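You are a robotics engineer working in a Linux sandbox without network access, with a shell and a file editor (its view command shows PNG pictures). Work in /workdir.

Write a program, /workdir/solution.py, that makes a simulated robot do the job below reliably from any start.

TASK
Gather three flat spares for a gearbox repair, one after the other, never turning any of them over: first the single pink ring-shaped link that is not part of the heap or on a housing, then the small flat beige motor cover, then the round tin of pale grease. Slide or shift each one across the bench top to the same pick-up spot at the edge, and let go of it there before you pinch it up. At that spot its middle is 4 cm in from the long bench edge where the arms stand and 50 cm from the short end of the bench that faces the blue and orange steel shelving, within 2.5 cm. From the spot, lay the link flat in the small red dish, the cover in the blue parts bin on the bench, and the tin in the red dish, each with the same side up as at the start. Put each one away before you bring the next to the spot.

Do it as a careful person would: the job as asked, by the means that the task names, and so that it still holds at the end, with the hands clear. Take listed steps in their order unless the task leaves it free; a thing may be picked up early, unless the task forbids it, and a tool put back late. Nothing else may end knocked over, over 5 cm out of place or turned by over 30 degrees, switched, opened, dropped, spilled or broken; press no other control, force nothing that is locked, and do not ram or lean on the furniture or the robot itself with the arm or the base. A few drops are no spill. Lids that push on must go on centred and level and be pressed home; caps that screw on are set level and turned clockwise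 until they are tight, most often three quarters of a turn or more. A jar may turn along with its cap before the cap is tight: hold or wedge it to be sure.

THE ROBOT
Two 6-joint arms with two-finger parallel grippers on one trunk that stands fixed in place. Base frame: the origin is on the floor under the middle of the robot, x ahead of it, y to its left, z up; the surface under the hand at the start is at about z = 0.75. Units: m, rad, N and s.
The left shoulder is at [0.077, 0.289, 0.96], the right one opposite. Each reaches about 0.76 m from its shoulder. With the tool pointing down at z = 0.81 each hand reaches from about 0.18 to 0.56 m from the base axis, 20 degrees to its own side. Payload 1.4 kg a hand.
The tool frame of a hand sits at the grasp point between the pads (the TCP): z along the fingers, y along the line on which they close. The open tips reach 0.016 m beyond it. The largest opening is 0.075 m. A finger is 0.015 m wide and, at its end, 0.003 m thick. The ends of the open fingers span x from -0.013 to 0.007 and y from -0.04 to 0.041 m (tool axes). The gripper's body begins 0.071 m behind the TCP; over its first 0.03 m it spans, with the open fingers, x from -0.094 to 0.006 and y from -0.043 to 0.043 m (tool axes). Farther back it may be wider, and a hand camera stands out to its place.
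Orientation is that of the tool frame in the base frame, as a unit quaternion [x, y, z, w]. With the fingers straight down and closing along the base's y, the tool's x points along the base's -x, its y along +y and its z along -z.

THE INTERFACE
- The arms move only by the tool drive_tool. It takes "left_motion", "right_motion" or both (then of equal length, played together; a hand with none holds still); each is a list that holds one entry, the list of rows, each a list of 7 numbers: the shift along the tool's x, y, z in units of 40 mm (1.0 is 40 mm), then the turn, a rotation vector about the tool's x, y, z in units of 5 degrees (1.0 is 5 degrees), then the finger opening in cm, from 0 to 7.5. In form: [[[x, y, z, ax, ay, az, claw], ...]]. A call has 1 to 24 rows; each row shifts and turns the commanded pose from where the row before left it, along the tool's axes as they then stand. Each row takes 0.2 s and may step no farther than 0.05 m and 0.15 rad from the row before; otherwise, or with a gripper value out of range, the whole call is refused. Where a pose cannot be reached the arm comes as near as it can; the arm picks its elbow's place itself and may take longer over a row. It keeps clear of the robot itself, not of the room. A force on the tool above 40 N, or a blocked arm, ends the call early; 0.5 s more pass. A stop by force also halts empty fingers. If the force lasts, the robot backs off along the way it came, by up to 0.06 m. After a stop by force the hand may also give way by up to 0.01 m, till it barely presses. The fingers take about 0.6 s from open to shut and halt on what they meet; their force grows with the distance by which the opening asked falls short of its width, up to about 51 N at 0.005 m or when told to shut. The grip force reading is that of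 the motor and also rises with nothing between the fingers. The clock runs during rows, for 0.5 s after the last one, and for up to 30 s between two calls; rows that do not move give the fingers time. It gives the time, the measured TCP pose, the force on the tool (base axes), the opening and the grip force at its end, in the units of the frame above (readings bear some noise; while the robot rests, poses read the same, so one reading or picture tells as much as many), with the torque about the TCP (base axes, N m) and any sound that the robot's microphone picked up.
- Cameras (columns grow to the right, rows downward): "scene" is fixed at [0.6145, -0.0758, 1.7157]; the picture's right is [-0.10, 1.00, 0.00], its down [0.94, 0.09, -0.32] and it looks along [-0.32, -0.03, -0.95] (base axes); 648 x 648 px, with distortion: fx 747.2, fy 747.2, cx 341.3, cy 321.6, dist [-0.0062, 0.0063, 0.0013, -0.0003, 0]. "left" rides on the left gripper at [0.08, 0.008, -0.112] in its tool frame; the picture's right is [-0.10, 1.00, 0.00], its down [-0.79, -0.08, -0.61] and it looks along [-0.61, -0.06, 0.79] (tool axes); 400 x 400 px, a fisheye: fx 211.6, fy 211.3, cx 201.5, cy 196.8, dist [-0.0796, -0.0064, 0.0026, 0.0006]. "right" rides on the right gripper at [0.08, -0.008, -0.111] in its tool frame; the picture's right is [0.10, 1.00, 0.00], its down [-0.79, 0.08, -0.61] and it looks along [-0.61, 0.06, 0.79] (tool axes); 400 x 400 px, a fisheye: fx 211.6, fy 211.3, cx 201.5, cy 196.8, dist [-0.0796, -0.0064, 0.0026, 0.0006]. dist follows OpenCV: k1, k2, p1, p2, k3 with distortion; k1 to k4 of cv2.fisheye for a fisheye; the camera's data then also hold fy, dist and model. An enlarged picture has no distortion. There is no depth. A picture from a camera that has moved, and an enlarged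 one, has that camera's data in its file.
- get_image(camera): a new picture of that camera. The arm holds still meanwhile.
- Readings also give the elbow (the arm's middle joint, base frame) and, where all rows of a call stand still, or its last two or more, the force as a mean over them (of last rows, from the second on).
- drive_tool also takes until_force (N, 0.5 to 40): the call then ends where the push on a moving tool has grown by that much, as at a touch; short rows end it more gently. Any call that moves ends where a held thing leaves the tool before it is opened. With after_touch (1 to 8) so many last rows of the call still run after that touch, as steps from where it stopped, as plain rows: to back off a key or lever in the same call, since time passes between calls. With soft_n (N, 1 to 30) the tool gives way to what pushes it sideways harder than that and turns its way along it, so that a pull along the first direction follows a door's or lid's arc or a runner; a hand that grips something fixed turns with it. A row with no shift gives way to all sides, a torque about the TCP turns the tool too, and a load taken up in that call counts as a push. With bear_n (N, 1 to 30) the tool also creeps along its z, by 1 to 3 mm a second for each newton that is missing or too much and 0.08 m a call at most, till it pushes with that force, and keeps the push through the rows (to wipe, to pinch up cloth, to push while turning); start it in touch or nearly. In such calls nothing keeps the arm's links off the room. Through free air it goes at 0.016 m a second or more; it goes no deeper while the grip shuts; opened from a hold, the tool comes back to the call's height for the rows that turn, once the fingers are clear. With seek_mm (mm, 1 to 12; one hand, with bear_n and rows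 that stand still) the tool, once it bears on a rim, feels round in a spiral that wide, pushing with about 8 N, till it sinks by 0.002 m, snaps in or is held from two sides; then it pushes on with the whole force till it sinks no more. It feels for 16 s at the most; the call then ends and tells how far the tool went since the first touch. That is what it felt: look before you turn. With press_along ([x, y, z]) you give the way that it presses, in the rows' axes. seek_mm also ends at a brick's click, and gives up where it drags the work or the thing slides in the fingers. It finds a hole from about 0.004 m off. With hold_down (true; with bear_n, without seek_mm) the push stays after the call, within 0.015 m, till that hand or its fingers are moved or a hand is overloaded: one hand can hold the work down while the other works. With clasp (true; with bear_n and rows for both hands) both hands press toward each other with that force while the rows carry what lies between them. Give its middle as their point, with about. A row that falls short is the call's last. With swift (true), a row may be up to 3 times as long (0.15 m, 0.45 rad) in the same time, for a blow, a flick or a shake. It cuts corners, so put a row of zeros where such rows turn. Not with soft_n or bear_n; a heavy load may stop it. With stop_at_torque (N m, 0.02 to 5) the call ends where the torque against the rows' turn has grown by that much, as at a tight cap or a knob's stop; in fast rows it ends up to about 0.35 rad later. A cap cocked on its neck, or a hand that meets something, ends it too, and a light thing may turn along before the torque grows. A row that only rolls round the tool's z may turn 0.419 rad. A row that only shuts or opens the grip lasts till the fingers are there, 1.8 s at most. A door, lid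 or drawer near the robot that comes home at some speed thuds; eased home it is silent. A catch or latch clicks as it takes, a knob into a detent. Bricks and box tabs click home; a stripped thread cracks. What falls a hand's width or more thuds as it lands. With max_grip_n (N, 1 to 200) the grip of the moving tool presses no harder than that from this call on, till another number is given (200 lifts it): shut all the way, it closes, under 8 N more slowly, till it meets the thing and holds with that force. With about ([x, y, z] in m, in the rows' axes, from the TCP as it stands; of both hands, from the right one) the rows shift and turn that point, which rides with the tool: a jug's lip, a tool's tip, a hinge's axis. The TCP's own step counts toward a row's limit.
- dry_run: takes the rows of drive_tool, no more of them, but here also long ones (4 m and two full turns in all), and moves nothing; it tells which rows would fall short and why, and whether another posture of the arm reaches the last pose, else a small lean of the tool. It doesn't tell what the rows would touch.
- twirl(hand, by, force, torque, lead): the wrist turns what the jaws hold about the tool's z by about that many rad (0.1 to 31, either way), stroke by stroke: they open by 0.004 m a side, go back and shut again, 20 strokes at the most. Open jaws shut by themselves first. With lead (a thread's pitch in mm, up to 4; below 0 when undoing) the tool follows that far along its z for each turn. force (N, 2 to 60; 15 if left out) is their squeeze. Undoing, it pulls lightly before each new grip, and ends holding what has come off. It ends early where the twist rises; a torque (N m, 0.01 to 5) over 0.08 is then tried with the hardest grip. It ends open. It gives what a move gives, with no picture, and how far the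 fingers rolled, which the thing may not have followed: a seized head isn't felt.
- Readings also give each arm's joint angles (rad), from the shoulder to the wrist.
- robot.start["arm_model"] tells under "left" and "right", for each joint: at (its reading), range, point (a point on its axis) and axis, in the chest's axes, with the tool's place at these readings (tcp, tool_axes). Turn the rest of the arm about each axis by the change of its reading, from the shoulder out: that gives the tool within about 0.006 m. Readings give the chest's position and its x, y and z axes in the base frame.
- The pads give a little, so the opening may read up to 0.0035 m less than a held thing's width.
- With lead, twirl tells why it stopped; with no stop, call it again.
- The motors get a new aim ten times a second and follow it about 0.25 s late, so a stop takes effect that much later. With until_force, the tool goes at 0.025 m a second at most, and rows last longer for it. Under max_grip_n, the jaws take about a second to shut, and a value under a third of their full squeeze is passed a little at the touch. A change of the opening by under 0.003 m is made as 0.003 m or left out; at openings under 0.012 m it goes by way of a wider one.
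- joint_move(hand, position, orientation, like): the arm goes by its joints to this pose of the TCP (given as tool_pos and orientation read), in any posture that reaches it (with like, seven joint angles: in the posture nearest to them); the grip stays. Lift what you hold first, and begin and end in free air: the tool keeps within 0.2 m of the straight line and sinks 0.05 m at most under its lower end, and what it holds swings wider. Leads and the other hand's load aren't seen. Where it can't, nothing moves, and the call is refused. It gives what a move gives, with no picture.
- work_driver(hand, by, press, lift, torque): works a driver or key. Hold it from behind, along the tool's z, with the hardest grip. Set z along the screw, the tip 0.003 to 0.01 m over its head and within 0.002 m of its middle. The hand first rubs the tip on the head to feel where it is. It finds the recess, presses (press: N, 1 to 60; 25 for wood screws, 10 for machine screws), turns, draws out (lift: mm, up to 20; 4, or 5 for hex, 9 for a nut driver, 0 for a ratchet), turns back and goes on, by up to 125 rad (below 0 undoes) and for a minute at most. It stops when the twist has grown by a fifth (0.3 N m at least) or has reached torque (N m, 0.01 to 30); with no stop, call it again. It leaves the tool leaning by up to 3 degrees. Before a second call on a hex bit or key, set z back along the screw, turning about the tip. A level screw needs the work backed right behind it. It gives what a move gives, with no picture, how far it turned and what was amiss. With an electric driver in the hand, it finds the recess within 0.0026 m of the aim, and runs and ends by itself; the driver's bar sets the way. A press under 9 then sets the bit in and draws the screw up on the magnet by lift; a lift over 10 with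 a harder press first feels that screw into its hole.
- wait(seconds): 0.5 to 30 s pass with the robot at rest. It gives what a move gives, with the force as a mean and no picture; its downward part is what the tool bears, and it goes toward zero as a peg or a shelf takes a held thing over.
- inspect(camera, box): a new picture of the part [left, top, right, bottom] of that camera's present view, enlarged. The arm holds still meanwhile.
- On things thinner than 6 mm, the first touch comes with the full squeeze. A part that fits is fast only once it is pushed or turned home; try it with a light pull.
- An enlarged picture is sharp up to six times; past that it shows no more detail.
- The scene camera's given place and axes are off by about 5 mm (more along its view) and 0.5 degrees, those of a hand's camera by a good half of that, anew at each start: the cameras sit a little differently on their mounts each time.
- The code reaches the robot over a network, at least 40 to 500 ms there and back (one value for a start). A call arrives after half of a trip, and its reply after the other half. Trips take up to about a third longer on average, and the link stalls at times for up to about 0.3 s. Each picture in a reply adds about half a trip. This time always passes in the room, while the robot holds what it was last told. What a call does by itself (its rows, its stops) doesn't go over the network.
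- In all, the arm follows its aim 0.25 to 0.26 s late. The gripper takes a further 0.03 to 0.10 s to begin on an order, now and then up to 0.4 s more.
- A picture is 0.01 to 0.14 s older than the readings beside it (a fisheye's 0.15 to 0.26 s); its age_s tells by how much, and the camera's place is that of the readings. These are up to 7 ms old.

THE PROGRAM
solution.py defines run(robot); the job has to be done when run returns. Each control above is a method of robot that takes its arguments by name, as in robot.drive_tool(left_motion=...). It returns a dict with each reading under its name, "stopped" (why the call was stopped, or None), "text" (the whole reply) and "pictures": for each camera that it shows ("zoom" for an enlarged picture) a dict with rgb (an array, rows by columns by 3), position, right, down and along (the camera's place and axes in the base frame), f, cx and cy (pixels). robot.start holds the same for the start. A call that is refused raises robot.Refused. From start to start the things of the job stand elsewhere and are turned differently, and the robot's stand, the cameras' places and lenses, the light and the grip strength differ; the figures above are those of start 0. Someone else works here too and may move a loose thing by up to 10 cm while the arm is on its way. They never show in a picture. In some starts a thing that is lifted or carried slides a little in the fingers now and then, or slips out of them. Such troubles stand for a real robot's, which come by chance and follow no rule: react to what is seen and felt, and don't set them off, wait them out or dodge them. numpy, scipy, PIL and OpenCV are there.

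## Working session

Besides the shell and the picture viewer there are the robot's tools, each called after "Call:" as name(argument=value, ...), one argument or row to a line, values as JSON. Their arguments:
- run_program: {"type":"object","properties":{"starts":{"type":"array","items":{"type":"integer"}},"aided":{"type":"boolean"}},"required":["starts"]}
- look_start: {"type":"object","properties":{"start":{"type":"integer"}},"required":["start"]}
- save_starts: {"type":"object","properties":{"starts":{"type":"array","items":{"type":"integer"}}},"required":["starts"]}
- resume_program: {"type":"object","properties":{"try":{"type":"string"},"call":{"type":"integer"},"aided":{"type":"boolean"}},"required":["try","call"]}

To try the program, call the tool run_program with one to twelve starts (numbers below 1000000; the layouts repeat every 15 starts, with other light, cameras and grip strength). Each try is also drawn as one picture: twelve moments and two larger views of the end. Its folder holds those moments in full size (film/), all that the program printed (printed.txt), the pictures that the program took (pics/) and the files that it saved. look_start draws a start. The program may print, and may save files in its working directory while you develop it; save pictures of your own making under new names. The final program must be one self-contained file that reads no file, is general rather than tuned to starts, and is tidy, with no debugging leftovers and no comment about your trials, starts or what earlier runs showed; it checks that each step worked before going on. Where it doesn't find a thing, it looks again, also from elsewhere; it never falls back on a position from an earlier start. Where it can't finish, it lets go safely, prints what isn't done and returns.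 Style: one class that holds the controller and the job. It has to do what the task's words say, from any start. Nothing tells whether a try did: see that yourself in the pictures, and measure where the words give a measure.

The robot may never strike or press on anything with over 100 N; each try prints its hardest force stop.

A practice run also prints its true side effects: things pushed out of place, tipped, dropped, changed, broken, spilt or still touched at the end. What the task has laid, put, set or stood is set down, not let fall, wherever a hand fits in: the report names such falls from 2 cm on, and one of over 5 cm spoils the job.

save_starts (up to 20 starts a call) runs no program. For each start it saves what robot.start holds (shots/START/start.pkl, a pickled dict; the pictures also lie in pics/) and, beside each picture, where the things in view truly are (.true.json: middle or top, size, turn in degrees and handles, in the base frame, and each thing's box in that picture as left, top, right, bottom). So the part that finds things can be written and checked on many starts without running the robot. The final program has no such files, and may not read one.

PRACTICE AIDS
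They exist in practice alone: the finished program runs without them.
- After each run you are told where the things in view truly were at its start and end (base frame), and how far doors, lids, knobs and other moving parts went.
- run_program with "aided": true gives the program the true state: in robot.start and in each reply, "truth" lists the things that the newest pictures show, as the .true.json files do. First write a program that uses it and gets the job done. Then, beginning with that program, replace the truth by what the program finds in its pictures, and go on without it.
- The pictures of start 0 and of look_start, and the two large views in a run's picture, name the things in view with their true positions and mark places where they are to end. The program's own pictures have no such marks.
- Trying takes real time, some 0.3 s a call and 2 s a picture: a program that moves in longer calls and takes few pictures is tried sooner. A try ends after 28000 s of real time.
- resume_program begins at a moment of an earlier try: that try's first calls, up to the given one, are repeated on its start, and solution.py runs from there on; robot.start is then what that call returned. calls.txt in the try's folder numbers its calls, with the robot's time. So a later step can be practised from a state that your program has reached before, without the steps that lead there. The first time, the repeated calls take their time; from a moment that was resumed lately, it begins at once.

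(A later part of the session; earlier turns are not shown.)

```bash
cd /workdir && cat p2_vision.py
```

```text
# ---------------------------------------------------------------- pictures

def make_view(picture):
    """A picture with its lens, its pose and its colours measured against the bench top's."""
    view = SimpleNamespace(
        position=np.array(picture["position"], float),
        axes=Rotation.from_matrix(np.column_stack([picture[k] for k in ("right", "down", "along")])).as_matrix(),
        focal=np.array([picture["f"], picture.get("fy", picture["f"])], float),
        centre=np.array([picture["cx"], picture["cy"]], float) - 0.5,
        fisheye=picture.get("model") == "fisheye",
        dist=np.array(picture.get("dist", np.zeros(5)), float))
    colour = np.log(np.asarray(picture["rgb"], np.float32) + 4)
    colour -= bench_colour(view, colour)
    view.red, view.blue = colour[..., 0] - colour[..., 1], colour[..., 2] - colour[..., 1]
    view.light, view.white = np.exp(colour.max(axis=2)), np.exp(colour.min(axis=2))
    view.tint = np.hypot(view.red, view.blue)
    view.dark = (view.tint < 0.22) & (view.light < 0.42)
    return view


def bench_colour(view, colour):
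    """The typical logarithmic colour of the well-lit bench top in a picture."""
    rows, columns = np.mgrid[2:colour.shape[0]:5, 2:colour.shape[1]:5].reshape(2, -1)
    hits = on_level(view, np.c_[columns, rows], BENCH_Z)
    near = (hits[:, 0] > 0.2) & (hits[:, 0] < 0.75) & (np.abs(hits[:, 1]) < 0.5)
    samples = colour[rows, columns][near if near.sum() > 100 else slice(None)]
    white = np.zeros(3, np.float32)
    for spread in (0.38, 0.12):
        plain = samples[np.ptp(samples - white, axis=1) < spread]
        if len(plain) < 20:
            break
        white = np.median(plain[plain[:, 1] >= np.percentile(plain[:, 1], 60)], axis=0)
    return white


def project(view, points):
    """The pixels at which points of the map appear."""
    local = (np.atleast_2d(points) - view.position) @ view.axes
    if view.fisheye:
        radius = np.hypot(local[:, 0], local[:, 1]) + 1e-12
        angle = np.arctan2(radius, local[:, 2])
        bent = angle * np.polyval([*view.dist[::-1], 1], angle ** 2)
        flat = local[:, :2] * (bent / radius)[:, None]
    else:
        flat = cv2.projectPoints(local, np.zeros(3), np.zeros(3), np.eye(3), view.dist)[0][:, 0]
    return flat * view.focal + view.centre


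def rays(view, pixels):
    """Unit directions in the map through pixels."""
    if len(pixels) == 0:
        return np.zeros((0, 3))
    flat = (np.asarray(pixels, float) - view.centre) / view.focal
    if view.fisheye:
        angle = bent = np.hypot(flat[:, 0], flat[:, 1]) + 1e-12
        for _ in range(12):
            angle = bent / np.polyval([*view.dist[::-1], 1], np.minimum(angle, 1.6) ** 2)
        local = np.c_[flat * (np.sin(angle) / bent)[:, None], np.cos(angle)]
    else:
        local = np.c_[cv2.undistortPoints(flat[:, None], np.eye(3), view.dist)[:, 0], np.ones(len(flat))]
    return local / np.linalg.norm(local, axis=1, keepdims=True) @ view.axes.T


def on_level(view, pixels, z):
    """Where the rays through pixels meet a level; far off for those that do not."""
    directions = rays(view, pixels)
    return view.position + directions * ((z - view.position[2]) / np.minimum(directions[:, 2], -1e-3))[:, None]


def move_view(view, pivot, shift, turn):
    view.position, view.axes = pivot + shift + turn @ (view.position - pivot), turn @ view.axes


def box_round(view, point, half):
    """The square part of a picture that shows what lies within a distance of a point."""
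    limits = np.array(view.light.shape[::-1]) - 1
    reach = min(half * view.focal[0] / np.linalg.norm(point - view.position), limits.min() / 2)
    middle = np.clip(project(view, point)[0], reach, limits - reach)
    return [int(value) for value in (*(middle - reach), *(middle + reach))]


def sample(image, pixels, beyond):
    return ndimage.map_coordinates(image, [pixels[:, 1], pixels[:, 0]], order=1, cval=beyond, output=float)


def hull_of(corners, eye):
    """Those corners of a convex body that make its outline as seen from above, in order."""
    offsets = corners - eye
    return corners[cv2.convexHull(np.float32(offsets[:, :2] / offsets[:, 2:]), returnPoints=False)[:, 0]]


def miss_angles(corners, eye, directions):
    """By what angle each ray passes a convex body; below zero where it hits."""
    offsets = hull_of(corners, eye) - eye
    normals = np.cross(offsets, np.roll(offsets, 1, axis=0))
    lengths = np.linalg.norm(normals, axis=1)
    normals = normals[lengths > 1e-9] / lengths[lengths > 1e-9, None]
    normals *= -np.sign(normals @ offsets.mean(axis=0))[:, None]
    return (directions @ normals.T).max(axis=1)


def contour_of(view, body, place):
    """Pixels round a convex body at a place, also beyond the picture."""
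    hull = hull_of(put(body, place), view.position)
    border = np.linspace(hull, np.roll(hull, -1, axis=0), 4, endpoint=False, axis=1).reshape(-1, 3)
    return np.float32(np.clip(project(view, border), -2000, 2000))


def mask_of(view, contour):
    return cv2.fillPoly(np.zeros(view.light.shape, np.uint8), [np.int32(np.round(contour * 16))], 1, shift=4) > 0


def silhouette(view, body, place):
    return mask_of(view, contour_of(view, body, place))


def hide(view, points):
    """Keep the part of a picture that some points span from being taken for the bench top's edge."""
    view.white[mask_of(view, cv2.convexHull(np.float32(project(view, points)))[:, 0])] = np.nan


def colour_match(view, name, places):
    """An image that exceeds 1 where a pixel has the thing's colour."""
    red, blue = view.red, view.blue
    if name == "bin":
        return np.where(blue > 0.1, blue - red, 0) / 0.4
    if name in ("dish", "link"):
        redness = np.where(blue > -0.5 * red - 0.05, red, 0)
        if name == "dish":
            return redness / 0.33
        match = redness / 0.18
        if "dish" in places:
            match[ndimage.binary_dilation(silhouette(view, THINGS["dish"].body, places["dish"]), np.ones((3, 3)))] = 0
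            floor = silhouette(view, DISH_FLOOR, places["dish"]) & silhouette(view, DISH_MOUTH, places["dish"])
            floor &= red > 0.5
            if floor.any():
                match[floor] = (cv2.GaussianBlur(blue, (0, 0), 0.6)[floor] - np.median(blue[floor])) / 0.055
        return match
    yellowness = np.where((blue < 0.03 - red) & (view.light > 0.3), red - blue, 0)
    if name == "cover":
        on_blue = "bin" in places and silhouette(view, THINGS["bin"].body, places["bin"])
        return yellowness / np.where(on_blue, 0.14, 0.32)
    deep = cv2.dilate(cv2.erode(np.uint8(yellowness > 0.38), np.ones((3, 3))), np.ones((9, 9))) > 0
    return np.where(deep, 0, yellowness) / 0.14


def colour_blobs(view, name, places):
    """The patches of a thing's colour: each one's mask, and the part of its border that is in plain sight."""
    match = np.float32(colour_match(view, name, places))
    labels, _ = ndimage.label(match > 1, np.ones((3, 3)))
    unclear = cv2.dilate(np.uint8(view.dark), np.ones((5, 5)), borderType=cv2.BORDER_CONSTANT, borderValue=1)
    for label, (rows, columns) in enumerate(ndimage.find_objects(labels), 1):
        if np.count_nonzero(labels[rows, columns] == label) < 20:
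            continue
        window = np.s_[max(rows.start - 2, 0):rows.stop + 2, max(columns.start - 2, 0):columns.stop + 2]
        own = np.where(np.isin(labels[window], (0, label)), np.minimum(match[window], 2), 0)
        fine = cv2.resize(np.float32(own), None, fx=4, fy=4, interpolation=cv2.INTER_LINEAR) > 1
        contours = cv2.findContours(np.uint8(fine), cv2.RETR_EXTERNAL, cv2.CHAIN_APPROX_NONE)[0]
        if not contours:
            continue
        contour = max(contours, key=len)[:, 0]
        hull = cv2.convexHull(contour)[:, 0]
        on_hull = cv2.polylines(np.zeros(fine.shape, np.uint8), [hull], True, 1, 12)[contour[:, 1], contour[:, 0]] > 0
        hull, plain = [(points + 0.5) / 4 - 0.5 + [window[1].start, window[0].start]
                       for points in (hull, hull if name == "link" else contour[on_hull])]
        if name not in ("link", "tin"):
            plain = plain[sample(unclear, plain, 1) < 0.5]
        if len(plain) >= 6:
            mask = mask_of(view, hull)
            yield SimpleNamespace(mask=mask, border=hull, plain=plain[::1 + len(plain) // 80],
                                  solidity=np.mean(match[mask] > 1))


def fit_place(view, name, guess, pixels):
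    """The place near a guess at which a thing's outline runs through the pixels, and the misfit in pixels."""
    directions = rays(view, pixels)

    def place_for(change):
        return guess + [change[0], change[1], 0, change[2], 0]

    def misfit(change):
        angles = miss_angles(put(THINGS[name].body, place_for(change)), view.position, directions)
        return np.r_[angles * view.focal[0], change * [30, 30, 1]]

    fit = least_squares(misfit, np.zeros(3), loss="soft_l1", x_scale=[0.005, 0.005, 0.2], max_nfev=25)
    return place_for(fit.x * [1, 1, name != "tin"]), float(np.mean(np.abs(fit.fun[:-3])))


def overlap(view, name, place, blob):
    """How well a blob and a thing at a place cover each other, from 0 to 1, leaving out what is hidden."""
    expected = silhouette(view, THINGS[name].body, place)
    seen = np.count_nonzero(expected & blob.mask)
    if seen < 0.4 * np.count_nonzero(expected):
        return 0.0
    return seen / np.count_nonzero(blob.mask | (expected & ~view.dark))


def container_at(point, places):
    """The name of the container that a point lies in, or None."""
    return next((name for name, place in places.items() if THINGS[name].hollow and lies_in(point, name, place)), None)


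def find(view, name, places):
    """The blobs near the robot that may be a thing, each with the place that fits it best.

    overlap tells how well they cover each other, and share how much of the thing would be in sight there.
    """
    thing = THINGS[name]
    for blob in colour_blobs(view, name, places):
        flat = on_level(view, blob.border, BENCH_Z + thing.height)
        middle, sides, angle = cv2.minAreaRect(np.float32(flat[:, :2]))
        if not (0.15 < middle[0] < 0.8 and abs(middle[1]) < 0.5 and 0.6 < max(sides) / thing.size[0] < 1.7):
            continue
        if name == "link" and blob.solidity > 0.92:
            continue
        yaw = np.radians(angle + 90 * (sides[0] < sides[1]))
        turns = {"link": (0, np.pi), "tin": (0,)}.get(name, (0, np.pi / 2))
        z = BENCH_Z + FLOOR_THICKNESS * bool(not thing.hollow and container_at(middle, places))
        fits = [fit_place(view, name, np.array([*middle, z, yaw + turn, side]), blob.plain)
                for turn in turns for side in ((1, -1) if name == "link" else (1,))]
        blob.place = min(fits, key=lambda fit: fit[1])[0]
        blob.overlap = overlap(view, name, blob.place, blob)
        contour = contour_of(view, thing.body, blob.place)
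        blob.share = np.count_nonzero(mask_of(view, contour) & ~view.dark) / cv2.contourArea(contour)
        yield blob


def trace_edge(view, starts, way):
    """Pixels at which the bench top ends, going from each start along a way."""
    shares = np.linspace(0, 1, int(np.linalg.norm(way) / 0.0005))
    pixels = []
    for start in starts:
        path = project(view, np.c_[start + np.outer(shares, way), np.full(len(shares), BENCH_Z)])
        run = np.r_[0, np.cumsum(np.linalg.norm(np.diff(path, axis=0), axis=1))]
        path = np.stack([np.interp(np.arange(0, run[-1], 0.5), run, axis) for axis in path.T], axis=1)
        if len(path) < 40:
            continue
        white = np.where(sample(view.tint, path, 1) < 0.3, sample(view.white, path, np.nan), np.nan)
        windows = np.lib.stride_tricks.sliding_window_view(white, 24)
        inner, outer = windows[:, :8].min(axis=1), windows[:, 13:].max(axis=1)
        drops = np.nonzero((inner > 0.6) & (outer < 0.84 * inner) & np.isfinite(windows).all(axis=1))[0]
        if len(drops):
            fall = windows[drops[0], 6:18]
            half = (fall[0] + fall.min()) / 2
            step = int(np.argmax(fall < half))
            past = (half - fall[step]) / max(fall[step - 1] - fall[step], 1e-6)
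            index = drops[0] + 6 + step
            pixels.append(path[index] + past * (path[index - 1] - path[index]))
    return np.reshape(pixels, (-1, 2))


def in_line(along, across, max_slope, band):
    """The mask of the points on the straight line that most of them keep to; empty if these are few."""
    best = np.zeros(len(along), bool)
    for i, j in itertools.combinations(range(0, len(along), 1 + len(along) // 60), 2):
        if abs(along[j] - along[i]) > 0.04:
            slope = (across[j] - across[i]) / (along[j] - along[i])
            close = np.abs(across - across[i] - slope * (along - along[i])) < band
            if abs(slope) < max_slope and close.sum() > best.sum():
                best = close
    return best & (best.sum() >= 8)


def long_edge_pixels(view, edge=None):
    """Pixels on the straight bench edge at which the arms stand; near that edge, once it is known."""
    pixels = trace_edge(view, [(0.42, y) for y in np.arange(-0.46, 0.5, 0.012)], np.array([-0.28, 0]))
    pixels = pixels[np.abs(on_level(view, pixels, PLATE_TOP)[:, 0] - PLATE_FRONT) > 0.012]
    if edge is not None:
        pixels = pixels[np.abs((on_level(view, pixels, BENCH_Z) - edge[0])[:, :2] @ edge_axes(edge)[0]) < 0.02]
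    points = on_level(view, pixels, BENCH_Z)
    return pixels[in_line(points[:, 1], points[:, 0], 0.2, 0.003)]


def find_long_edge(views):
    """Two points of the bench edge at which the arms stand, or None."""
    points = np.vstack([on_level(view, long_edge_pixels(view), BENCH_Z) for view in views])
    points = points[in_line(points[:, 1], points[:, 0], 0.1, 0.004)]
    if len(points) < 40:
        return None
    line = np.polyfit(points[:, 1], points[:, 0], 1)
    return np.array([[np.polyval(line, y), y, BENCH_Z] for y in (-0.3, 0.3)])


def edge_axes(edge):
    """Unit directions into the bench and along its long edge, to the left."""
    along = (edge[1] - edge[0])[:2] / distance(edge[1], edge[0])
    return np.array([along[1], -along[0]]), along


def find_corner(views, edge):
    """Where the long edge meets the short end on the robot's right, or None."""
    inward, along = edge_axes(edge)
    starts = [edge[0, :2] + inset * inward for inset in np.arange(0.02, 0.25, 0.008)]
    points = np.vstack([on_level(view, trace_edge(view, starts, -0.45 * along), BENCH_Z) for view in views])
    offsets = points[:, :2] - edge[0, :2]
    offsets = offsets[in_line(offsets @ inward, offsets @ along, 0.05, 0.006)]
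    if len(offsets) < 18:
        return None
    return edge[0, :2] + along * np.mean(offsets @ along)


def borders_like(view, name, places):
    """The rays through the plain border of each blob that has about the colour and the size of a thing."""
    area = np.count_nonzero(silhouette(view, THINGS[name].body, places[name]))
    return [rays(view, blob.plain) for blob in colour_blobs(view, name, places)
            if 0.15 * area < np.count_nonzero(blob.mask) < 2.2 * area]


def fit_camera(view, pivot, places, edge, spread):
    """The shift and the turn about a pivot that make a view agree with the map, and the landmarks that agree.

    spread is the shift and the turn to be expected. Landmarks are matched anew as the fit gets finer.
    """
    bodies = {name: put(THINGS[name].body, place) for name, place in places.items()}
    sights = {name: borders_like(view, name, places) for name in places}
    if edge is not None and len(pixels := long_edge_pixels(view, edge)):
        sights["edge"] = [rays(view, pixels)]

    def misses(change, name, directions):
        turn = Rotation.from_rotvec(change[3:]).as_matrix()
        eye = pivot + change[:3] + turn @ (view.position - pivot)
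        if name in bodies:
            return miss_angles(bodies[name], eye, directions @ turn.T) * view.focal[0]
        normal = np.cross(*(edge - eye))
        return directions @ turn.T @ normal / np.linalg.norm(normal) * view.focal[0]

    def misfit(change, matches, scale):
        every = [misses(change, *match) / scale for match in matches.items()]
        damped = [np.sign(miss) * np.sqrt(np.log1p(miss ** 2) * 24 / max(len(miss), 30)) for miss in every]
        return np.concatenate([*damped, change / np.repeat(spread, 3)])

    change = np.zeros(6)
    for gate, scale in ((32, 8), (9, 3), (3, 1.2), (1, 0.7)):
        matches = {}
        for name, borders in sights.items():
            offsets = [np.percentile(np.abs(misses(change, name, border)), 35) for border in borders]
            if min(offsets, default=gate) < gate:
                matches[name] = borders[np.argmin(offsets)]
        steps = np.repeat([0.005, 0.03], 3)
        change = least_squares(misfit, change, args=(matches, scale), x_scale=steps, max_nfev=20).x
    return change[:3], Rotation.from_rotvec(change[3:]).as_matrix(), list(matches)


def camera_from_fingertips(view, tool_axes, gap):
    """The hand camera's position in its tool frame, from the two fingertips in its picture, or None."""
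    labels, _ = ndimage.label(cv2.morphologyEx(np.uint8(view.dark), cv2.MORPH_OPEN, np.ones((3, 3))))
    rows, columns = np.nonzero(np.isin(labels, labels[-1][labels[-1] > 0]))
    if len(rows) < 100:
        return None
    directions = rays(view, np.c_[columns, rows]) @ tool_axes
    pitch = np.arctan2(directions[:, 0], directions[:, 2])
    across = directions[:, 1] / np.hypot(directions[:, 0], directions[:, 2])
    tips = []
    for finger in (across < 0, across > 0):
        if finger.sum() < 50:
            return None
        end = finger & (pitch > pitch[finger].max() - 0.006)
        tips.append((pitch[finger].max(), across[end].mean()))
    (pitch_a, across_a), (pitch_b, across_b) = tips
    if abs(pitch_a - pitch_b) > 0.015:
        return None
    reach, pitch = (gap + TIP_THICKNESS) / (across_b - across_a), (pitch_a + pitch_b) / 2
    return TIP_CORNER_IN_TOOL - reach * np.array([np.sin(pitch), (across_a + across_b) / 2, np.cos(pitch)])
```

```bash
cd /workdir && sed -n 1,330p p3_job.py
```

```text
# ---------------------------------------------------------------- the controller and the job

class SpareGatherer:
    """Drives both arms through the job. A step that fails raises RuntimeError."""

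    def __init__(self, robot):
        self.robot = robot
        self.readings = robot.start
        self.places = {}
        self.set_down = set()
        self.failed_grips = []
        self.edge = None
        self.spot = None
        self.arms = {hand: SimpleNamespace(
            shape=arm_shape(robot.start["arm_model"][hand], robot.start["chest position"]),
            command=self.tool(hand), opening=FULL_OPENING, parked=False, unsure=False,
            shift=np.zeros(3), turn=np.eye(3), mount=np.zeros(3)) for hand in SIDES}

    # ------------------------------------------------------------ the job

    def run(self):
        gathered = set()
        try:
            self.prepare()
            for name, container in ORDER:
                self.gather(name, container)
                gathered.add(name)
        except Exception as trouble:
            print(f"Cannot go on: {trouble}.")
        self.withdraw()
        for name, container in ORDER:
            done = name in gathered and self.is_in(name, container)
            print(f"The {name} {'lies' if done else 'is NOT put away'} in the {container}.")

    def prepare(self):
        """Map the bench, calibrate both hands against the map and find the pick-up spot."""
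        self.withdraw()
        first_views = [self.survey()[0], *self.calibrate("left"), *self.calibrate("right")]
        self.edge = self.search("the long edge", find_long_edge, first_views)
        corner = self.search("the short end", lambda views: find_corner(views, self.edge), [])
        inward, along = edge_axes(self.edge)
        self.spot = np.r_[corner + SPOT_FROM_EDGE * inward + SPOT_FROM_END * along, BENCH_Z]

    def gather(self, name, container):
        """Put one spare away by way of the spot; after a mishap, go on from wherever it lies."""
        slid, self.failed_grips = False, []
        for steps_left in range(STEPS_PER_SPARE, -1, -1):
            try:
                self.withdraw()
                self.locate({name, container} | THINGS.keys() - self.places.keys())
                if self.is_in(name, container):
                    return
                self.set_down.discard(name)
                if steps_left and slid and distance(self.places[name], self.spot) < SPOT_TOLERANCE:
                    self.put_away(name, container)
                elif steps_left:
                    self.slide_to_spot(name, container)
                    slid = True
            except RuntimeError as trouble:
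                print(f"Trouble with the {name}: {trouble}.")
                slid = False
        raise RuntimeError(f"the {name} did not get into the {container}")

    def is_in(self, name, container):
        return name in self.places and container_at(self.places[name], self.places) == container

    def slide_to_spot(self, name, container):
        """Pinch a spare, slide it over the bench to the spot, and let go of it."""
        grip = self.hover_over(name, lambda: self.plan_slide(name, container))
        self.pinch(name, grip)
        hand, arm, (bend, end) = grip.hand, self.arms[grip.hand], grip.path
        end = poses_over(self.spot, end[3:4], end[4], grip.held)[0]
        poses = [*between(grip.pose, bend, 0.016), *between(bend, end, 0.016)]
        floor = self.pose(hand)[2] - arm.shift[2]
        self.move(hand, [raised(self.pose(hand), -0.001)])
        for count, pose in enumerate(poses + [end] * 4, 1 - len(poses)):
            self.drag(hand, pose, floor + arm.shift[2])
            self.places[name] = at_height(under_hand(self.pose(hand), grip.held), BENCH_Z)
            self.check_hold(hand, name)
            if count % 5 == 0:
                self.aligned_view(hand, carried=name)
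            if count >= 0 and distance(self.pose(hand), end) < 0.003:
                break
        self.release(hand, SLIDE_PLAY)

    def put_away(self, name, container):
        """Pinch a spare up from the spot and set it down in its container."""
        grip = self.hover_over(name, lambda: self.plan_transfer(name, container, self.places[name], {}))
        if distance(self.places[name], self.spot) > SPOT_TOLERANCE + 0.004:
            raise RuntimeError("it is no longer at the spot")
        hand = grip.hand
        self.pinch(name, grip)
        try:
            goal = self.bring_over(name, container, grip)
            self.land(hand, goal)
            self.check_hold(hand, name)
        except RuntimeError:
            if self.holds(hand, name):
                self.carry(name, grip, raised(grip.pose, CARRY_ROOM))
            raise
        self.places[name] = under_hand(self.pose(hand), grip.held)
        self.release(hand, RELEASE_PLAY)
        self.set_down.add(name)
        self.move(hand, [at_height(self.aim(hand), BENCH_Z + THINGS[container].height + HOVER)])
        self.note(self.aligned_view(hand, carried=name), name)

    def bring_over(self, name, container, grip):
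        """Carry a spare over its container, as the cameras see it from there; gives the pose for setting down."""
        for _ in range(4):
            goal, before = self.plan_release(name, container, grip).pose, dict(self.places)
            self.carry(name, grip, raised(goal, THINGS[container].height + CARRY_ROOM - FLOOR_THICKNESS))
            view, seen = self.look_round(grip.hand, carried=name)
            if container not in {*seen, *view.landmarks}:
                raise RuntimeError(f"the {container} is not under the hand")
            if not has_moved(container, before[container], self.places[container], 0.003):
                return goal
        raise RuntimeError(f"the {container} does not stay in its place")

    def hover_over(self, name, plan):
        """Hover over a spare with a grip that fits what the cameras see from there, and give that grip."""
        for _ in range(4):
            grip = plan()
            if grip is None:
                raise RuntimeError("no hand can get at it")
            before = dict(self.places)
            self.travel(grip.hand, raised(grip.pose, HOVER), THINGS[name].opening)
            if not self.note(self.look_round(grip.hand)[0], name):
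                self.failed_grips.append(grip)
                raise RuntimeError("the hand's camera does not see it")
            if not any(has_moved(other, place, self.places[other], 0.006) for other, place in before.items()):
                grip.pose = pinch_pose(name, self.places[name], *grip.pose[3:])
                return grip
        raise RuntimeError("things do not stay in their places")

    def pinch(self, name, grip):
        """Lower the open fingers round a spare, check by the hand's camera where it lies, and shut them on it."""
        hand, thing = grip.hand, THINGS[name]
        self.failed_grips.append(grip)
        self.land(hand, self.plan_approach(name, grip), feel=False)
        for leeway in (1, 1, 1.3, 1.6):
            self.land(hand, grip.pose, feel=thing.tip_height == 0)
            if thing.tip_height == 0:
                self.calibrate_by_touch(hand, grip.pose[2])
            before = self.places[name]
            if not self.note(self.hand_view(hand), name) or has_moved(name, before, self.places[name], 0.009):
                raise RuntimeError("it is not between the fingers")
            grip.pose = pinch_pose(name, self.places[name], *grip.pose[3:])
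            miss = in_hand(self.pose(hand), grip.pose)[:2]
            if np.all(np.abs(miss) < leeway * np.array(thing.leeway)):
                self.set_opening(hand, 0, max_grip_n=thing.grip)
                self.check_hold(hand, name)
                grip.held[0] += miss[0]
                self.failed_grips.pop()
                return
            self.move(hand, [raised(self.pose(hand), 0.022)], step=0.01)
        raise RuntimeError("the fingers do not come down round it")

    def carry(self, name, grip, goal):
        """Carry a spare to a pose, no higher than the things on the way ask for."""
        hand = grip.hand
        try:
            self.move(hand, self.plan_carry(name, grip, goal), step=0.016, rest=1)
            self.check_hold(hand, name)
        finally:
            self.places[name] = at_height(under_hand(self.pose(hand), grip.held), BENCH_Z)

    def holds(self, hand, name):
        return -0.006 < self.gap(hand) - THINGS[name].size[1] < 0.005

    def check_hold(self, hand, name):
        if not self.holds(hand, name):
            raise RuntimeError("the fingers do not hold it")

    def release(self, hand, play):
        """Ease the push off, open the fingers by some play and lift them; the joints' lag turns round on the way up.

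        Fingers that then cannot open further are wedged in a container: they go back down and open less.
        """
        gap = self.gap(hand)
        for opening in (gap + play, gap + play / 2):
            pose, lag = self.pose(hand), np.clip(self.lag(hand), -FREE_LAG, FREE_LAG)
            self.move(hand, [pose])
            self.set_opening(hand, opening)
            self.move(hand, [raised(pose - lag / 2, up) for up in (0.003, HOVER)], step=0.01)
            self.set_opening(hand, opening + 0.012)
            if self.gap(hand) > self.arms[hand].opening - 0.004:
                return
            self.lower(hand, pose, feel=True)
        raise RuntimeError(f"the {hand} hand's fingers are wedged")

    def withdraw(self):
        """Set down whatever a hand still holds, and park both arms."""
        for hand, arm in self.arms.items():
            try:
                if arm.opening == 0 and self.gap(hand) > 0.005:
                    self.lower(hand, at_height(self.pose(hand), BENCH_Z), feel=True)
                    self.release(hand, RELEASE_PLAY)
                self.park(hand)
            except (RuntimeError, self.robot.Refused) as trouble:
                print(f"The {hand} hand could not withdraw: {trouble}.")

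    # ------------------------------------------------------------ planning

    def others(self, name):
        return {other: place for other, place in self.places.items() if other != name}

    def risks(self, hand, poses, name, gap, held=None, rise=HOVER):
        """For each pose, a cost for coming near other things, the robot's plate or the arm's limits."""
        arm = self.arms[hand]
        costs = strain(arm, poses, rise)
        able = costs < 2 * RISK_LIMIT
        if able.any():
            points = outline(poses[able], name, gap, held)
            room = room_for(poses[able], points, self.others(name))
            plate = prism_distance(points[..., 0] - arm.shift[0] - PLATE_FRONT, points[..., 2] - PLATE_TOP).min(axis=1)
            costs[able] += shortfall(room, 0.012, 0.005) + shortfall(room, 0.03, 0.04) + shortfall(plate, 0.024, 0.005)
        return np.where(able, costs, np.inf)

    def grips(self, name, place, skews=(0,)):
        """The ways to pinch a spare, square to its sides or a little askew; the best first, failed ones later."""
        thing = THINGS[name]
        turns = itertools.product(YAWS, (0,)) if name == "tin" else itertools.product((0, np.pi), skews)
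        turn, skew, lean = np.array([(*way, lean) for way in turns for lean in thing.leans]).T
        yaws = wrap(place[3] + place[4] * thing.twist + turn + skew)
        poses = np.array([pinch_pose(name, place, *way) for way in zip(yaws, lean)])
        grips = []
        for hand in SIDES:
            risks = self.risks(hand, poses, name, thing.opening)
            costs = risks + 10 * skew ** 2 + thing.lean_cost * lean ** 2
            for failed in self.failed_grips:
                if failed.hand == hand:
                    costs += 1.5 * (np.linalg.norm(wrap(poses - failed.pose) * [10, 10, 0, 1, 2], axis=1) < 0.4)
            grips += [SimpleNamespace(hand=hand, pose=pose, held=in_hand(pose, place), cost=cost)
                      for pose, risk, cost in zip(poses, risks, costs) if risk < RISK_LIMIT]
        return sorted(grips, key=lambda grip: grip.cost)

    def plan_approach(self, name, grip):
        """The pose just over a spare to come down to; aside, if the fingers might land on something next to it."""
        thing = THINGS[name]
        shifts = np.vstack([by * heading(YAWS) for by in (0, 0.006, 0.012)])
        poses = raised(grip.pose, thing.height - thing.tip_height + 0.008) + np.pad(shifts, ((0, 0), (0, 3)))
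        room = room_for(poses, outline(poses, name, thing.opening, None), self.others(name))
        return poses[np.argmin(shortfall(room, 0.015, 0.005) + 20 * np.hypot(*shifts.T))]

    def plan_release(self, name, container, grip):
        """The best pose for setting a held spare down in a container, leaving room for the spares to come."""
        box, place, thing = THINGS[container], self.places[container], THINGS[name]
        slack = (np.array(box.foot) - thing.size[1]) / 2 - WALL_THICKNESS
        grid = [(x * slack[0], y * slack[1], FLOOR_THICKNESS)
                for x in np.linspace(-0.9, 0.9, 17) for y in np.linspace(-0.8, 0.8, 7)]
        poses = poses_over(put(np.array(grid), place), wrap(place[3] + YAWS), grip.pose[4], grip.held)
        gap = thing.size[1] + RELEASE_PLAY
        costs = self.risks(grip.hand, poses, name, gap, grip.held, box.height + HOVER)
        good = costs <= costs.min() + RISK_LIMIT
        poses, costs = poses[good], costs[good]
        costs += shortfall(room_for(poses, outline(poses, name, gap, None), {container: place}), 0.005, 0.001)
        for later, home in ORDER[ORDER.index((name, container)) + 1:]:
            if home == container:
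                offset = (box.foot[0] - THINGS[later].size[0]) / 2 - WALL_THICKNESS - 0.005
                ends = put(np.array([[offset, 0, FLOOR_THICKNESS], [-offset, 0, FLOOR_THICKNESS]]), place)
                foot = load_outline(poses, name, grip.held)
                room = np.maximum(*[room_for(poses, foot, {later: np.r_[end, 0, 1]}) for end in ends])
                costs += shortfall(room, 0.012, 0.005)
        return SimpleNamespace(pose=poses[costs.argmin()], cost=costs.min())

    def plan_transfer(self, name, container, place, release_costs):
        """The best grip for taking a spare from a place to its container, or None; release_costs is a memo."""
        best = None
        for grip in self.grips(name, place):
            if best and grip.cost >= best.cost:
                break
            key = (grip.hand, grip.pose[4], round(grip.held[0], 4))
            if key not in release_costs:
                release_costs[key] = self.plan_release(name, container, grip).cost
            grip.cost += release_costs[key]
            if best is None or grip.cost < best.cost:
                best = grip
        return best

    def plan_slide(self, name, container):
        """The best grip, with its path, for sliding a spare to the spot so that it can be put away from there."""
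        place, release_costs = self.places[name], {}
        transfers = [self.plan_transfer(name, container, np.r_[self.spot, place[3] + turn, place[4]], release_costs)
                     for turn in YAWS]
        later = np.array([transfer.cost if transfer else np.inf for transfer in transfers])
        options = []
        for grip in self.grips(name, place, SKEWS):
            ends = poses_over(self.spot, grip.pose[3] + YAWS, grip.pose[4], grip.held)
            risks = self.risks(grip.hand, ends, name, THINGS[name].opening, grip.held)
            costs = grip.cost + risks + later + 0.2 * np.abs(YAWS)
            options += [(cost, grip, end) for cost, end, risk in zip(costs, ends, risks) if risk < RISK_LIMIT]
        best = None
        for cost, grip, end in sorted(options, key=lambda option: option[0])[:30]:
            if best and cost >= best.cost - 0.5:
                break
            path_cost, path = self.plan_path(
                grip.pose, end, lambda poses: self.risks(grip.hand, poses, name, THINGS[name].size[1], grip.held))
            if best is None or cost + path_cost < best.cost:
                best = SimpleNamespace(**{**vars(grip), "cost": cost + path_cost, "path": path})
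        return best

    def plan_path(self, start, end, risks_at):
        """The best way over the bench from one pose to another by one bend: its cost, the bend and the end."""
        inward = edge_axes(self.edge)[0]
        aside = heading(np.arctan2(end[0] - start[0], start[1] - end[1]))
        best = (np.inf, None)
        for share, detour in itertools.product((0.5, 0.1, 0.9), DETOURS):
            for turned in (share, 0, 1):
                bend = start + (end - start) * [share, share, share, turned, 0] + np.r_[detour * aside, 0, 0, 0]
                poses = np.vstack([between(start, bend, 0.012), between(bend, end, 0.012)])
                risks = risks_at(poses) + shortfall((poses[:, :2] - self.edge[0, :2]) @ inward, 0.034, 0.005)
                cost = risks.max() + 0.1 * risks.sum() + 0.012 * len(poses)
                if best[1] is None or cost < best[0] - 0.05:
                    best = (cost, np.array([bend, end]))
            if best[0] < 0.5:
                break
        return best

    def plan_carry(self, name, grip, goal):
        """Poses that bring a spare to a pose, low and over bare bench, rising only over what is in the way."""
        start = self.pose(grip.hand)
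        start = np.r_[start[:2], max(start[2], grip.pose[2] + CARRY_ROOM), start[3], goal[4]]
        bystanders = {other: place for other, place in self.others(name).items()
                      if container_at(place, self.places) != dict(ORDER)[name]}

        def risks_at(poses):
            shadow = load_outline(poses, name, grip.held) * [1, 1, 0] + [0, 0, BENCH_Z]
            return strain(self.arms[grip.hand], poses, 0) + shortfall(room_for(poses, shadow, bystanders), 0.03, 0.02)
```

```bash
cd /workdir && sed -n 331,624p p3_job.py; cat dev_tail.py
```

```text
        bend, end = self.plan_path(start, at_height(goal, start[2]), risks_at)[1]
        poses = np.vstack([start, between(start, bend, 0.012), between(bend, end, 0.012)])
        needed = np.r_[poses[:-1, 2], goal[2]]
        for z in np.arange(start[2], TRAVEL_Z + 0.02, 0.004):
            poses[:, 2] = z
            room = room_for(poses, outline(poses, name, THINGS[name].size[1], grip.held), self.others(name))
            needed = np.where(room < CARRY_ROOM - 0.004, np.maximum(needed, z + 0.004), needed)
        steps = np.arange(len(poses))
        poses[:, 2] = (needed - 0.012 * np.maximum(np.abs(steps[:, None] - steps) - 1, 0)).max(axis=1)
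        return np.vstack([poses, goal])

    # ------------------------------------------------------------ looking

    def survey(self, carried=None):
        """Look at the bench from above and note what has moved; gives the view and the things in sight."""
        view = make_view(self.robot.get_image(camera="scene")["pictures"]["scene"])
        seen = set()
        for name in THINGS:
            for blob in self.candidates(view, name)[:3] if name != carried else ():
                if self.still_there(view, name, blob, 0.002) or self.note(self.close_up(view, name, blob.place), name):
                    seen.add(name)
                    break
        return view, seen

    def close_up(self, view, name, place):
        """An enlarged scene view of a thing and some bench top round it."""
        container = container_at(place, self.places)
        if container and not THINGS[name].hollow:
            name, place = container, self.places[container]
        box = box_round(view, place[:3], 0.7 * THINGS[name].size[0] + 0.04)
        return make_view(self.robot.inspect(camera="scene", box=box)["pictures"]["zoom"])

    def candidates(self, view, name):
        """The blobs that may be a thing; those in easy reach and near its last place come first."""
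        blobs = [blob for blob in find(view, name, self.places)
                 if all(overlap(view, other, place, blob) < blob.overlap for other, place in self.others(name).items())]
        for blob in blobs:
            reach = min(distance(blob.place, arm.shape.base) for arm in self.arms.values()) - THINGS[name].size[0] / 2
            away = distance(blob.place, self.places[name]) if name in self.places else abs(blob.place[1]) - 0.18
            blob.score = blob.overlap - 2 * max(reach - 0.53, 0) - 2 * max(away - 0.13, 0)
        return sorted((blob for blob in blobs if blob.score > 0.45), key=lambda blob: -blob.score)

    def still_there(self, view, name, blob, slack):
        """Whether a blob shows a thing at the place that is known."""
        if name not in self.places:
            return False
        return (not has_moved(name, blob.place, self.places[name], slack)
                or overlap(view, name, self.places[name], blob) > blob.overlap - 0.03)

    def note(self, view, name, slack=0.0):
        """Whether a thing surely shows in a view; its place is taken from there unless it is within the slack."""
        for blob in self.candidates(view, name):
            if slack and self.still_there(view, name, blob, slack):
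                return True
            if blob.overlap > SURE_OVERLAP and blob.share > SURE_SHARE:
                self.update(name, blob.place)
                return True
        return False

    def update(self, name, place):
        """Give a thing a new place; a container takes along what lies in it."""
        for other in self.others(name):
            if self.is_in(other, name):
                old = self.places[name]
                yaw = old[3] + wrap(2 * (place[3] - old[3])) / 2
                self.places[other] = under_hand(np.r_[place[:3], yaw], in_hand(old, self.places[other]))
        self.places[name] = place

    def locate(self, names):
        """Find things from above, or else with the hands' cameras; what was set down may lie hidden."""
        missing = names - self.set_down - self.survey()[1]
        if missing:
            missing -= self.survey()[1]
        views = self.hand_views()
        while missing and (view := next(views, None)):
            missing = {other for other in missing if not self.note(view, other)}
        if missing:
            raise RuntimeError(f"the {' and the '.join(missing)} cannot be seen")

    def search(self, what, finder, views):
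        """Add views from the hands until a finder gives a part of the bench."""
        more_views = self.hand_views()
        while not views or (found := finder(views)) is None:
            views.append(next(more_views, None))
            if views[-1] is None:
                raise RuntimeError(f"{what} of the bench is not in sight")
        return found

    def look_round(self, hand, carried=None):
        """Note what has moved, from above and from a hand; gives the hand's view and the things in sight."""
        seen = self.survey(carried)[1]
        view = self.aligned_view(hand, carried)
        for name, place in self.others(carried).items():
            near = distance(place, view.position) < THINGS[name].size[0] / 2 + 0.15
            if name not in seen and near and self.note(view, name, 0.004):
                seen.add(name)
        return view, seen

    def hand_views(self):
        """Views of the bench from several poses of either hand."""
        for hand in sorted(SIDES, key=SIDES.get):
            for pose in (OVERVIEW_POSE, *LOOK_POSES):
                self.travel(hand, self.mirrored(hand, pose), FULL_OPENING)
                yield self.aligned_view(hand)

    def hand_view(self, hand):
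        """A hand camera's view, set into the map by the readings and the calibration."""
        arm = self.arms[hand]
        view = make_view(self.robot.get_image(camera=hand)["pictures"][hand])
        position, axes = self.tool(hand)
        view.position += axes @ arm.mount
        tip = position + axes @ TIP_IN_TOOL
        hide(view, tip + finger_points(self.gap(hand) + 0.004) @ (axes @ HAND_TO_TOOL).T)
        move_view(view, tip, arm.shift, arm.turn)
        return view

    def aligned_view(self, hand, carried=None, error=FINE_ERROR):
        """A hand camera's view fitted to the map by landmarks; the hand's calibration is corrected by that fit."""
        arm, view, pivot = self.arms[hand], self.hand_view(hand), self.pose(hand)[:3]
        places = {name: place for name, place in self.others(carried).items()
                  if THINGS[name].hollow or not container_at(place, self.places)}
        shift, turn, view.landmarks = fit_camera(view, pivot, places, self.edge, error)
        move_view(view, pivot, shift, turn)
        arm.shift, arm.turn = arm.shift + shift, turn @ arm.turn
        return view

    def calibrate(self, hand):
        """Find how a hand's camera sits and how far its readings are from the map; gives two fitted views."""
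        arm, views = self.arms[hand], []
        for pose in LOOK_POSES:
            self.travel(hand, self.mirrored(hand, pose), FULL_OPENING)
            if not arm.mount.any():
                self.measure_mount(hand)
            before = arm.shift, arm.turn
            view = self.aligned_view(hand, error=FINE_ERROR if views else RAW_ERROR)
            if len(view.landmarks) >= 3:
                views.append(view)
            else:
                arm.shift, arm.turn = before
            if len(views) == 2:
                return views
        if not views:
            raise RuntimeError(f"the {hand} hand's camera cannot be fitted to the bench")
        return views

    def measure_mount(self, hand):
        """Find from the fingertips in its picture how far a hand's camera is from its stated position."""
        position, axes = self.tool(hand)
        view = make_view(self.robot.get_image(camera=hand)["pictures"][hand])
        box = box_round(view, position + axes @ TIP_CORNER_IN_TOOL, 0.05)
        view = make_view(self.robot.inspect(camera=hand, box=box)["pictures"]["zoom"])
        camera = camera_from_fingertips(view, axes, self.gap(hand))
        stated = (view.position - position) @ axes
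        if camera is not None and np.linalg.norm(camera - stated) < 0.015:
            self.arms[hand].mount = camera - stated

    def calibrate_by_touch(self, hand, z):
        """With the fingertips on the bench at a known height, correct their distance from the hand's camera."""
        arm = self.arms[hand]
        sight = arm.turn @ self.tool(hand)[1] @ SIGHT_IN_TOOL
        further = (z - self.pose(hand)[2]) / sight[2]
        arm.shift, arm.mount = arm.shift + further * sight, arm.mount - further / 2 * SIGHT_IN_TOOL

    # ------------------------------------------------------------ moving

    @staticmethod
    def mirrored(hand, pose):
        return pose * [1, SIDES[hand], 1, SIDES[hand], 1]

    def tool(self, hand):
        """The position and the axes of a tool as they are read."""
        return (np.array(self.readings[f"{hand}_tool_pos"], float),
                Rotation.from_quat(self.readings[f"{hand}_orientation"]).as_matrix())

    def gap(self, hand):
        return self.readings[f"{hand}_finger_gap"]

    def in_map(self, hand, position, axes):
        arm = self.arms[hand]
        yaw, pitch, _ = Rotation.from_matrix(arm.turn @ axes @ HAND_TO_TOOL).as_euler("ZYX")
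        return np.r_[position + axes @ TIP_IN_TOOL + arm.shift, yaw, -pitch]

    def pose(self, hand):
        """Where a hand is."""
        return self.in_map(hand, *self.tool(hand))

    def aim(self, hand):
        """Where a hand is told to be."""
        return self.in_map(hand, *self.arms[hand].command)

    def rows_to(self, hand, pose):
        """The rows that take a hand's command to a pose."""
        arm = self.arms[hand]
        position, axes = arm.command
        new_axes = arm.turn.T @ hand_axes(pose) @ HAND_TO_TOOL
        arm.command = (pose[:3] - arm.shift - new_axes @ TIP_IN_TOOL, new_axes)
        shift, turn = arm.command[0] - position, Rotation.from_matrix(axes.T @ new_axes).as_rotvec()
        count = int(max(np.linalg.norm(shift) / MAX_SHIFT, np.linalg.norm(turn) / MAX_TURN)) + 1
        turns = Rotation.from_rotvec(np.outer(np.arange(count) / count, turn)).as_matrix()
        return [[*(shift / count @ axes @ so_far / 0.04), *(np.degrees(turn / count) / 5)] for so_far in turns]

    def drive(self, hand, rows, **options):
        """Play rows; where they are cut short or out of reach, the command is only roughly known after that."""
        arm = self.arms[hand]
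        arm.parked = False
        for first in range(0, len(rows), MAX_ROWS):
            motion = [[float(value) for value in (*row, arm.opening * 100)] for row in rows[first:first + MAX_ROWS]]
            self.readings = self.robot.drive_tool(**{f"{hand}_motion": [motion]}, **options)
            if self.readings["stopped"] or any("out of reach" in key for key in self.readings):
                arm.command, arm.unsure = self.tool(hand), True
                break
        if reason := self.readings["stopped"]:
            self.readings = self.robot.wait(seconds=1)
            raise RuntimeError(f"the {hand} hand stopped ({reason})")

    def move(self, hand, goals, step=0.03, rest=0):
        """Send a hand through poses in straight lines, at a step a row."""
        rows = [row for goal in goals for pose in between(self.aim(hand), goal, step)
                for row in self.rows_to(hand, pose)]
        self.drive(hand, rows + [[0] * 6] * rest)

    def set_opening(self, hand, opening, **options):
        self.arms[hand].opening = min(opening, FULL_OPENING)
        self.drive(hand, [[0] * 6] * 2, **options)

    def travel(self, hand, goal, opening):
        """Go to a pose with the other arm parked, by way of a height that clears all things."""
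        self.park(next(other for other in SIDES if other != hand))
        self.fly(hand, goal, opening)

    def park(self, hand):
        """Take a hand out of the way; a command that is only roughly known is set anew there."""
        arm = self.arms[hand]
        if not arm.parked:
            self.fly(hand, self.mirrored(hand, PARK_POSE), FULL_OPENING)
        if arm.unsure:
            position, axes = arm.command
            self.readings = self.robot.joint_move(
                hand=hand, position=position.tolist(), orientation=Rotation.from_matrix(axes).as_quat().tolist(),
                like=list(self.readings[f"{hand}_joint angles"]))
        arm.parked, arm.unsure = True, False

    def fly(self, hand, goal, opening):
        aim = self.aim(hand)
        if aim[2] < TRAVEL_Z - 0.005:
            self.move(hand, [at_height(aim, max(aim[2], BENCH_Z + HOVER)), aloft(aim)], step=0.02)
        self.arms[hand].opening = opening
        self.move(hand, [aloft(goal), goal], rest=1)

    def lag(self, hand):
        """How far a hand's aim is ahead of it."""
        return self.aim(hand) - self.pose(hand)

    def drag(self, hand, goal, floor):
        """Go one step over the bench, aiming lower if the hand floats and higher if it rubs too hard."""
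        lag = self.lag(hand)
        rubbing = np.hypot(*lag[:2]) - FREE_LAG[0]
        if rubbing > 0.025:
            raise RuntimeError(f"the {hand} hand is held up")
        floating = max(self.pose(hand)[2] - floor - 0.0005, 0) if rubbing < 0.002 else 0
        rise = np.clip(0.25 * rubbing, -0.0005, 0.003) - floating
        z = np.clip(self.aim(hand)[2] + rise, floor - 0.008, floor + 0.008)
        self.move(hand, [np.r_[goal[:2] + np.clip(lag[:2], -FREE_LAG[:2], FREE_LAG[:2]), z, goal[3:]]], step=0.01)

    def lower(self, hand, goal, feel=False):
        """Lower a hand to a pose within a narrowing funnel; with feel, go on until it meets something.

        The aim is corrected step by step, as the soft joints lag. Gives the height over the pose at the end.
        """
        stalled = False
        for _ in range(40):
            pose, lag = self.pose(hand), self.lag(hand)
            height = pose[2] - goal[2]
            if (stalled and lag[2] < -TOUCH_LAG) or (height < 0.002 and not feel):
                return height
            if height < -0.015:
                break
            centred = distance(pose, goal) < 0.003 + 0.12 * height or height < 0.004
            down = np.clip(height / 3, 0.003, 0.012) if centred else 0.001
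            aside = np.clip(lag[:2] + 0.6 * (goal - pose)[:2], -MAX_LAG, MAX_LAG)
            self.move(hand, [np.r_[pose[:2] + aside, pose[2] + lag[2] - down, goal[3:]]], step=0.004)
            stalled = centred and pose[2] - self.pose(hand)[2] < 0.4 * down or lag[2] < -MAX_LAG
        raise RuntimeError(f"the {hand} hand does not meet the surface")

    def land(self, hand, goal, feel=True):
        """Lower a hand onto a pose, check that nothing holds it up, and ease the push off."""
        if self.lower(hand, goal, feel) > 0.012:
            raise RuntimeError(f"the {hand} hand is held up")
        if self.lag(hand)[2] < -TOUCH_LAG:
            self.move(hand, [at_height(self.aim(hand), self.pose(hand)[2] - 0.003)])


def run(robot):
    SpareGatherer(robot).run()


# ================= development only =================
import pickle, time, traceback, functools
NAME={'crank link':'link','motor cover':'cover','grease tin':'tin','reject dish':'dish','pin bin':'bin'}
DEV=[]; CALLS=[]; TRUE={}
def say(*a): DEV.append(' '.join(str(x) for x in a))
def mm(v): return '['+' '.join(f'{x*1000:.1f}' for x in v)+']'
def pp(p): return '['+' '.join(f'{x*1000:.1f}' for x in p[:3])+f' {np.degrees(p[3]):.0f} {np.degrees(p[4]):.0f}]'
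def pl(p): return '['+' '.join(f'{x*1000:.1f}' for x in p[:3])+f' {np.degrees(wrap(p[3])):.0f} {p[4]:.0f}]'
def truth(r):
    out=''
    for t in r.get('truth') or []:
        if t['name'] in NAME and 'centre' in t:
            n=NAME[t['name']]; v=np.r_[t['centre'],t.get('yaw',0),t.get('tilt',0)]
            if n not in TRUE or np.abs((v-TRUE[n])*[1000,1000,1000,.5,.5]).max()>0.8:
                out+=f' |{n} {mm(v[:3])} y{v[3]:.0f} t{v[4]:.0f}'; TRUE[n]=v
        if 'strip' in t['name'] and 'spot' not in TRUE:
            TRUE['spot']=np.array([t['top'][0]-.135+.04,t['top'][1]-.85+.5]); out+=f" |spot {mm(TRUE['spot'])}"
    return out
class Spy:
    def __init__(s,robot): s._r=robot; s.start=robot.start; s.Refused=robot.Refused; s.job=None; CALLS.append(('start',{},robot.start)); say('start',truth(robot.start))
    def __getattr__(s,name):
        def call(**kw):
            r=getattr(s._r,name)(**kw); CALLS.append((name,kw,r)); j=s.job
            if name=='drive_tool':
                h='left' if 'left_motion' in kw else 'right'
                p=j.in_map(h,np.array(r[h+'_tool_pos']),Rotation.from_quat(r[h+'_orientation']).as_matrix())
                say(f'    {len(CALLS)-1} t{r["time_s"]:.0f} {h[0]} n{len(kw[h+"_motion"][0])}',pp(p),'lag',mm((p-j.aim(h))[:3]),f'g{r[h+"_finger_gap"]*1000:.1f}/{r[h+"_grasp_force"]:.0f} F',np.round(r[h+'_wrist_force']).astype(int),r['stopped'] or '',*['SHORT '+str(v) for k,v in r.items() if 'out of reach' in k],truth(r))
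            else: say(f'    {len(CALLS)-1} {name}',*kw.values(),truth(r))
            return r
        return call
def traced(name,show):
    f=getattr(SpareGatherer,name)
    @functools.wraps(f)
    def g(self,*a,**k):
        t=time.process_time()
        if show is None: say('==',name,*[x for x in a if isinstance(x,str)])
        try: r=f(self,*a,**k)
        except RuntimeError as e: say('  !!',name,e); raise
        if show: say('  ',name,show(self,r,*a,**k),f'({time.process_time()-t:.1f}s)')
        return r
    setattr(SpareGatherer,name,g)
def rel(j,n): return pl(j.places[n])+(' d'+mm(j.places[n][:2]-TRUE[n][:2]) if n in TRUE else '')
def crashlog(name):
    f=getattr(SpareGatherer,name)
    def g(self,*a,**k):
        try: return f(self,*a,**k)
        except RuntimeError: raise
        except Exception: say(traceback.format_exc()); raise
    setattr(SpareGatherer,name,g)
crashlog('prepare'); crashlog('gather')
for n in ('slide_to_spot','put_away','pinch','carry','release','withdraw','calibrate','locate'): traced(n,None)
traced('plan_slide',lambda j,r,*a: r and f'{r.hand} {pp(r.pose)} cost {r.cost:.1f} path '+' '.join(pp(p) for p in r.path))
traced('hover_over',lambda j,r,*a: f'{r.hand} {pp(r.pose)} cost {r.cost:.1f}')
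traced('plan_approach',lambda j,r,n,g: mm((r-g.pose)[:3]))
traced('prepare',lambda j,r: f'spot {mm(j.spot)} edge {mm(j.edge[:,0])} mounts '+' '.join(mm(a.mount) for a in j.arms.values())+' spot err '+(mm(j.spot[:2]-TRUE['spot']-np.mean([j.places[n][:2]-TRUE[n][:2] for n in ('link','cover') if n in TRUE and n in j.places],axis=0)) if 'spot' in TRUE else ''))
traced('survey',lambda j,r,*a,**k: ' '.join(f'{n}{"" if n in r[1] else "?"}{rel(j,n)}' for n in j.places))
traced('note',lambda j,r,v,n,*a: f'{n} {a} {r} '+(rel(j,n) if r else '')+' cands '+' '.join(f'{b.overlap:.2f}/{b.share:.2f}/{b.score:.2f}' for b in j.candidates(v,n)))
_av=SpareGatherer.aligned_view
def aligned_view(j,h,*a,**k):
    s0=j.arms[h].shift; v=_av(j,h,*a,**k)
    say('   align',h,','.join(v.landmarks),'d',mm(j.arms[h].shift-s0),'shift',mm(j.arms[h].shift),'turn',np.round(Rotation.from_matrix(j.arms[h].turn).as_rotvec(degrees=True),1)); return v
SpareGatherer.aligned_view=aligned_view
VIEWS=[]
_mk=make_view
def make_view(p):
    v=_mk(p); v.call=len(CALLS)-1; return v
_note=SpareGatherer.note
def note(j,v,n,*a):
    VIEWS.append(('note',v.call,n,v.position,v.axes,dict(j.places),dict(TRUE))); return _note(j,v,n,*a)
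SpareGatherer.note=note
_fc=fit_camera
def fit_camera(v,pivot,places,edge,spread):
    VIEWS.append(('fit',v.call,(pivot,edge,spread),v.position,v.axes,dict(places),dict(TRUE))); return _fc(v,pivot,places,edge,spread)
_cbt=SpareGatherer.calibrate_by_touch
def cbt(j,h,z): say('   touch',h,f'dz {(j.pose(h)[2]-z)*1000:.1f}'); _cbt(j,h,z)
SpareGatherer.calibrate_by_touch=cbt
def run(robot):
    spy=Spy(robot); j=SpareGatherer(spy); spy.job=j
    try: j.run()
    except Exception: say(traceback.format_exc()); print(traceback.format_exc()[-600:])
    finally:
        pickle.dump(VIEWS,open('views.pkl','wb'))
        open('dev.txt','w').write('\n'.join(DEV)+'\n')
        pickle.dump([(n,k,{**r,'pictures':{c:{**p,'rgb':None} for c,p in (r.get('pictures') or {}).items()}}) for n,k,r in CALLS],open('log.pkl','wb'))
```

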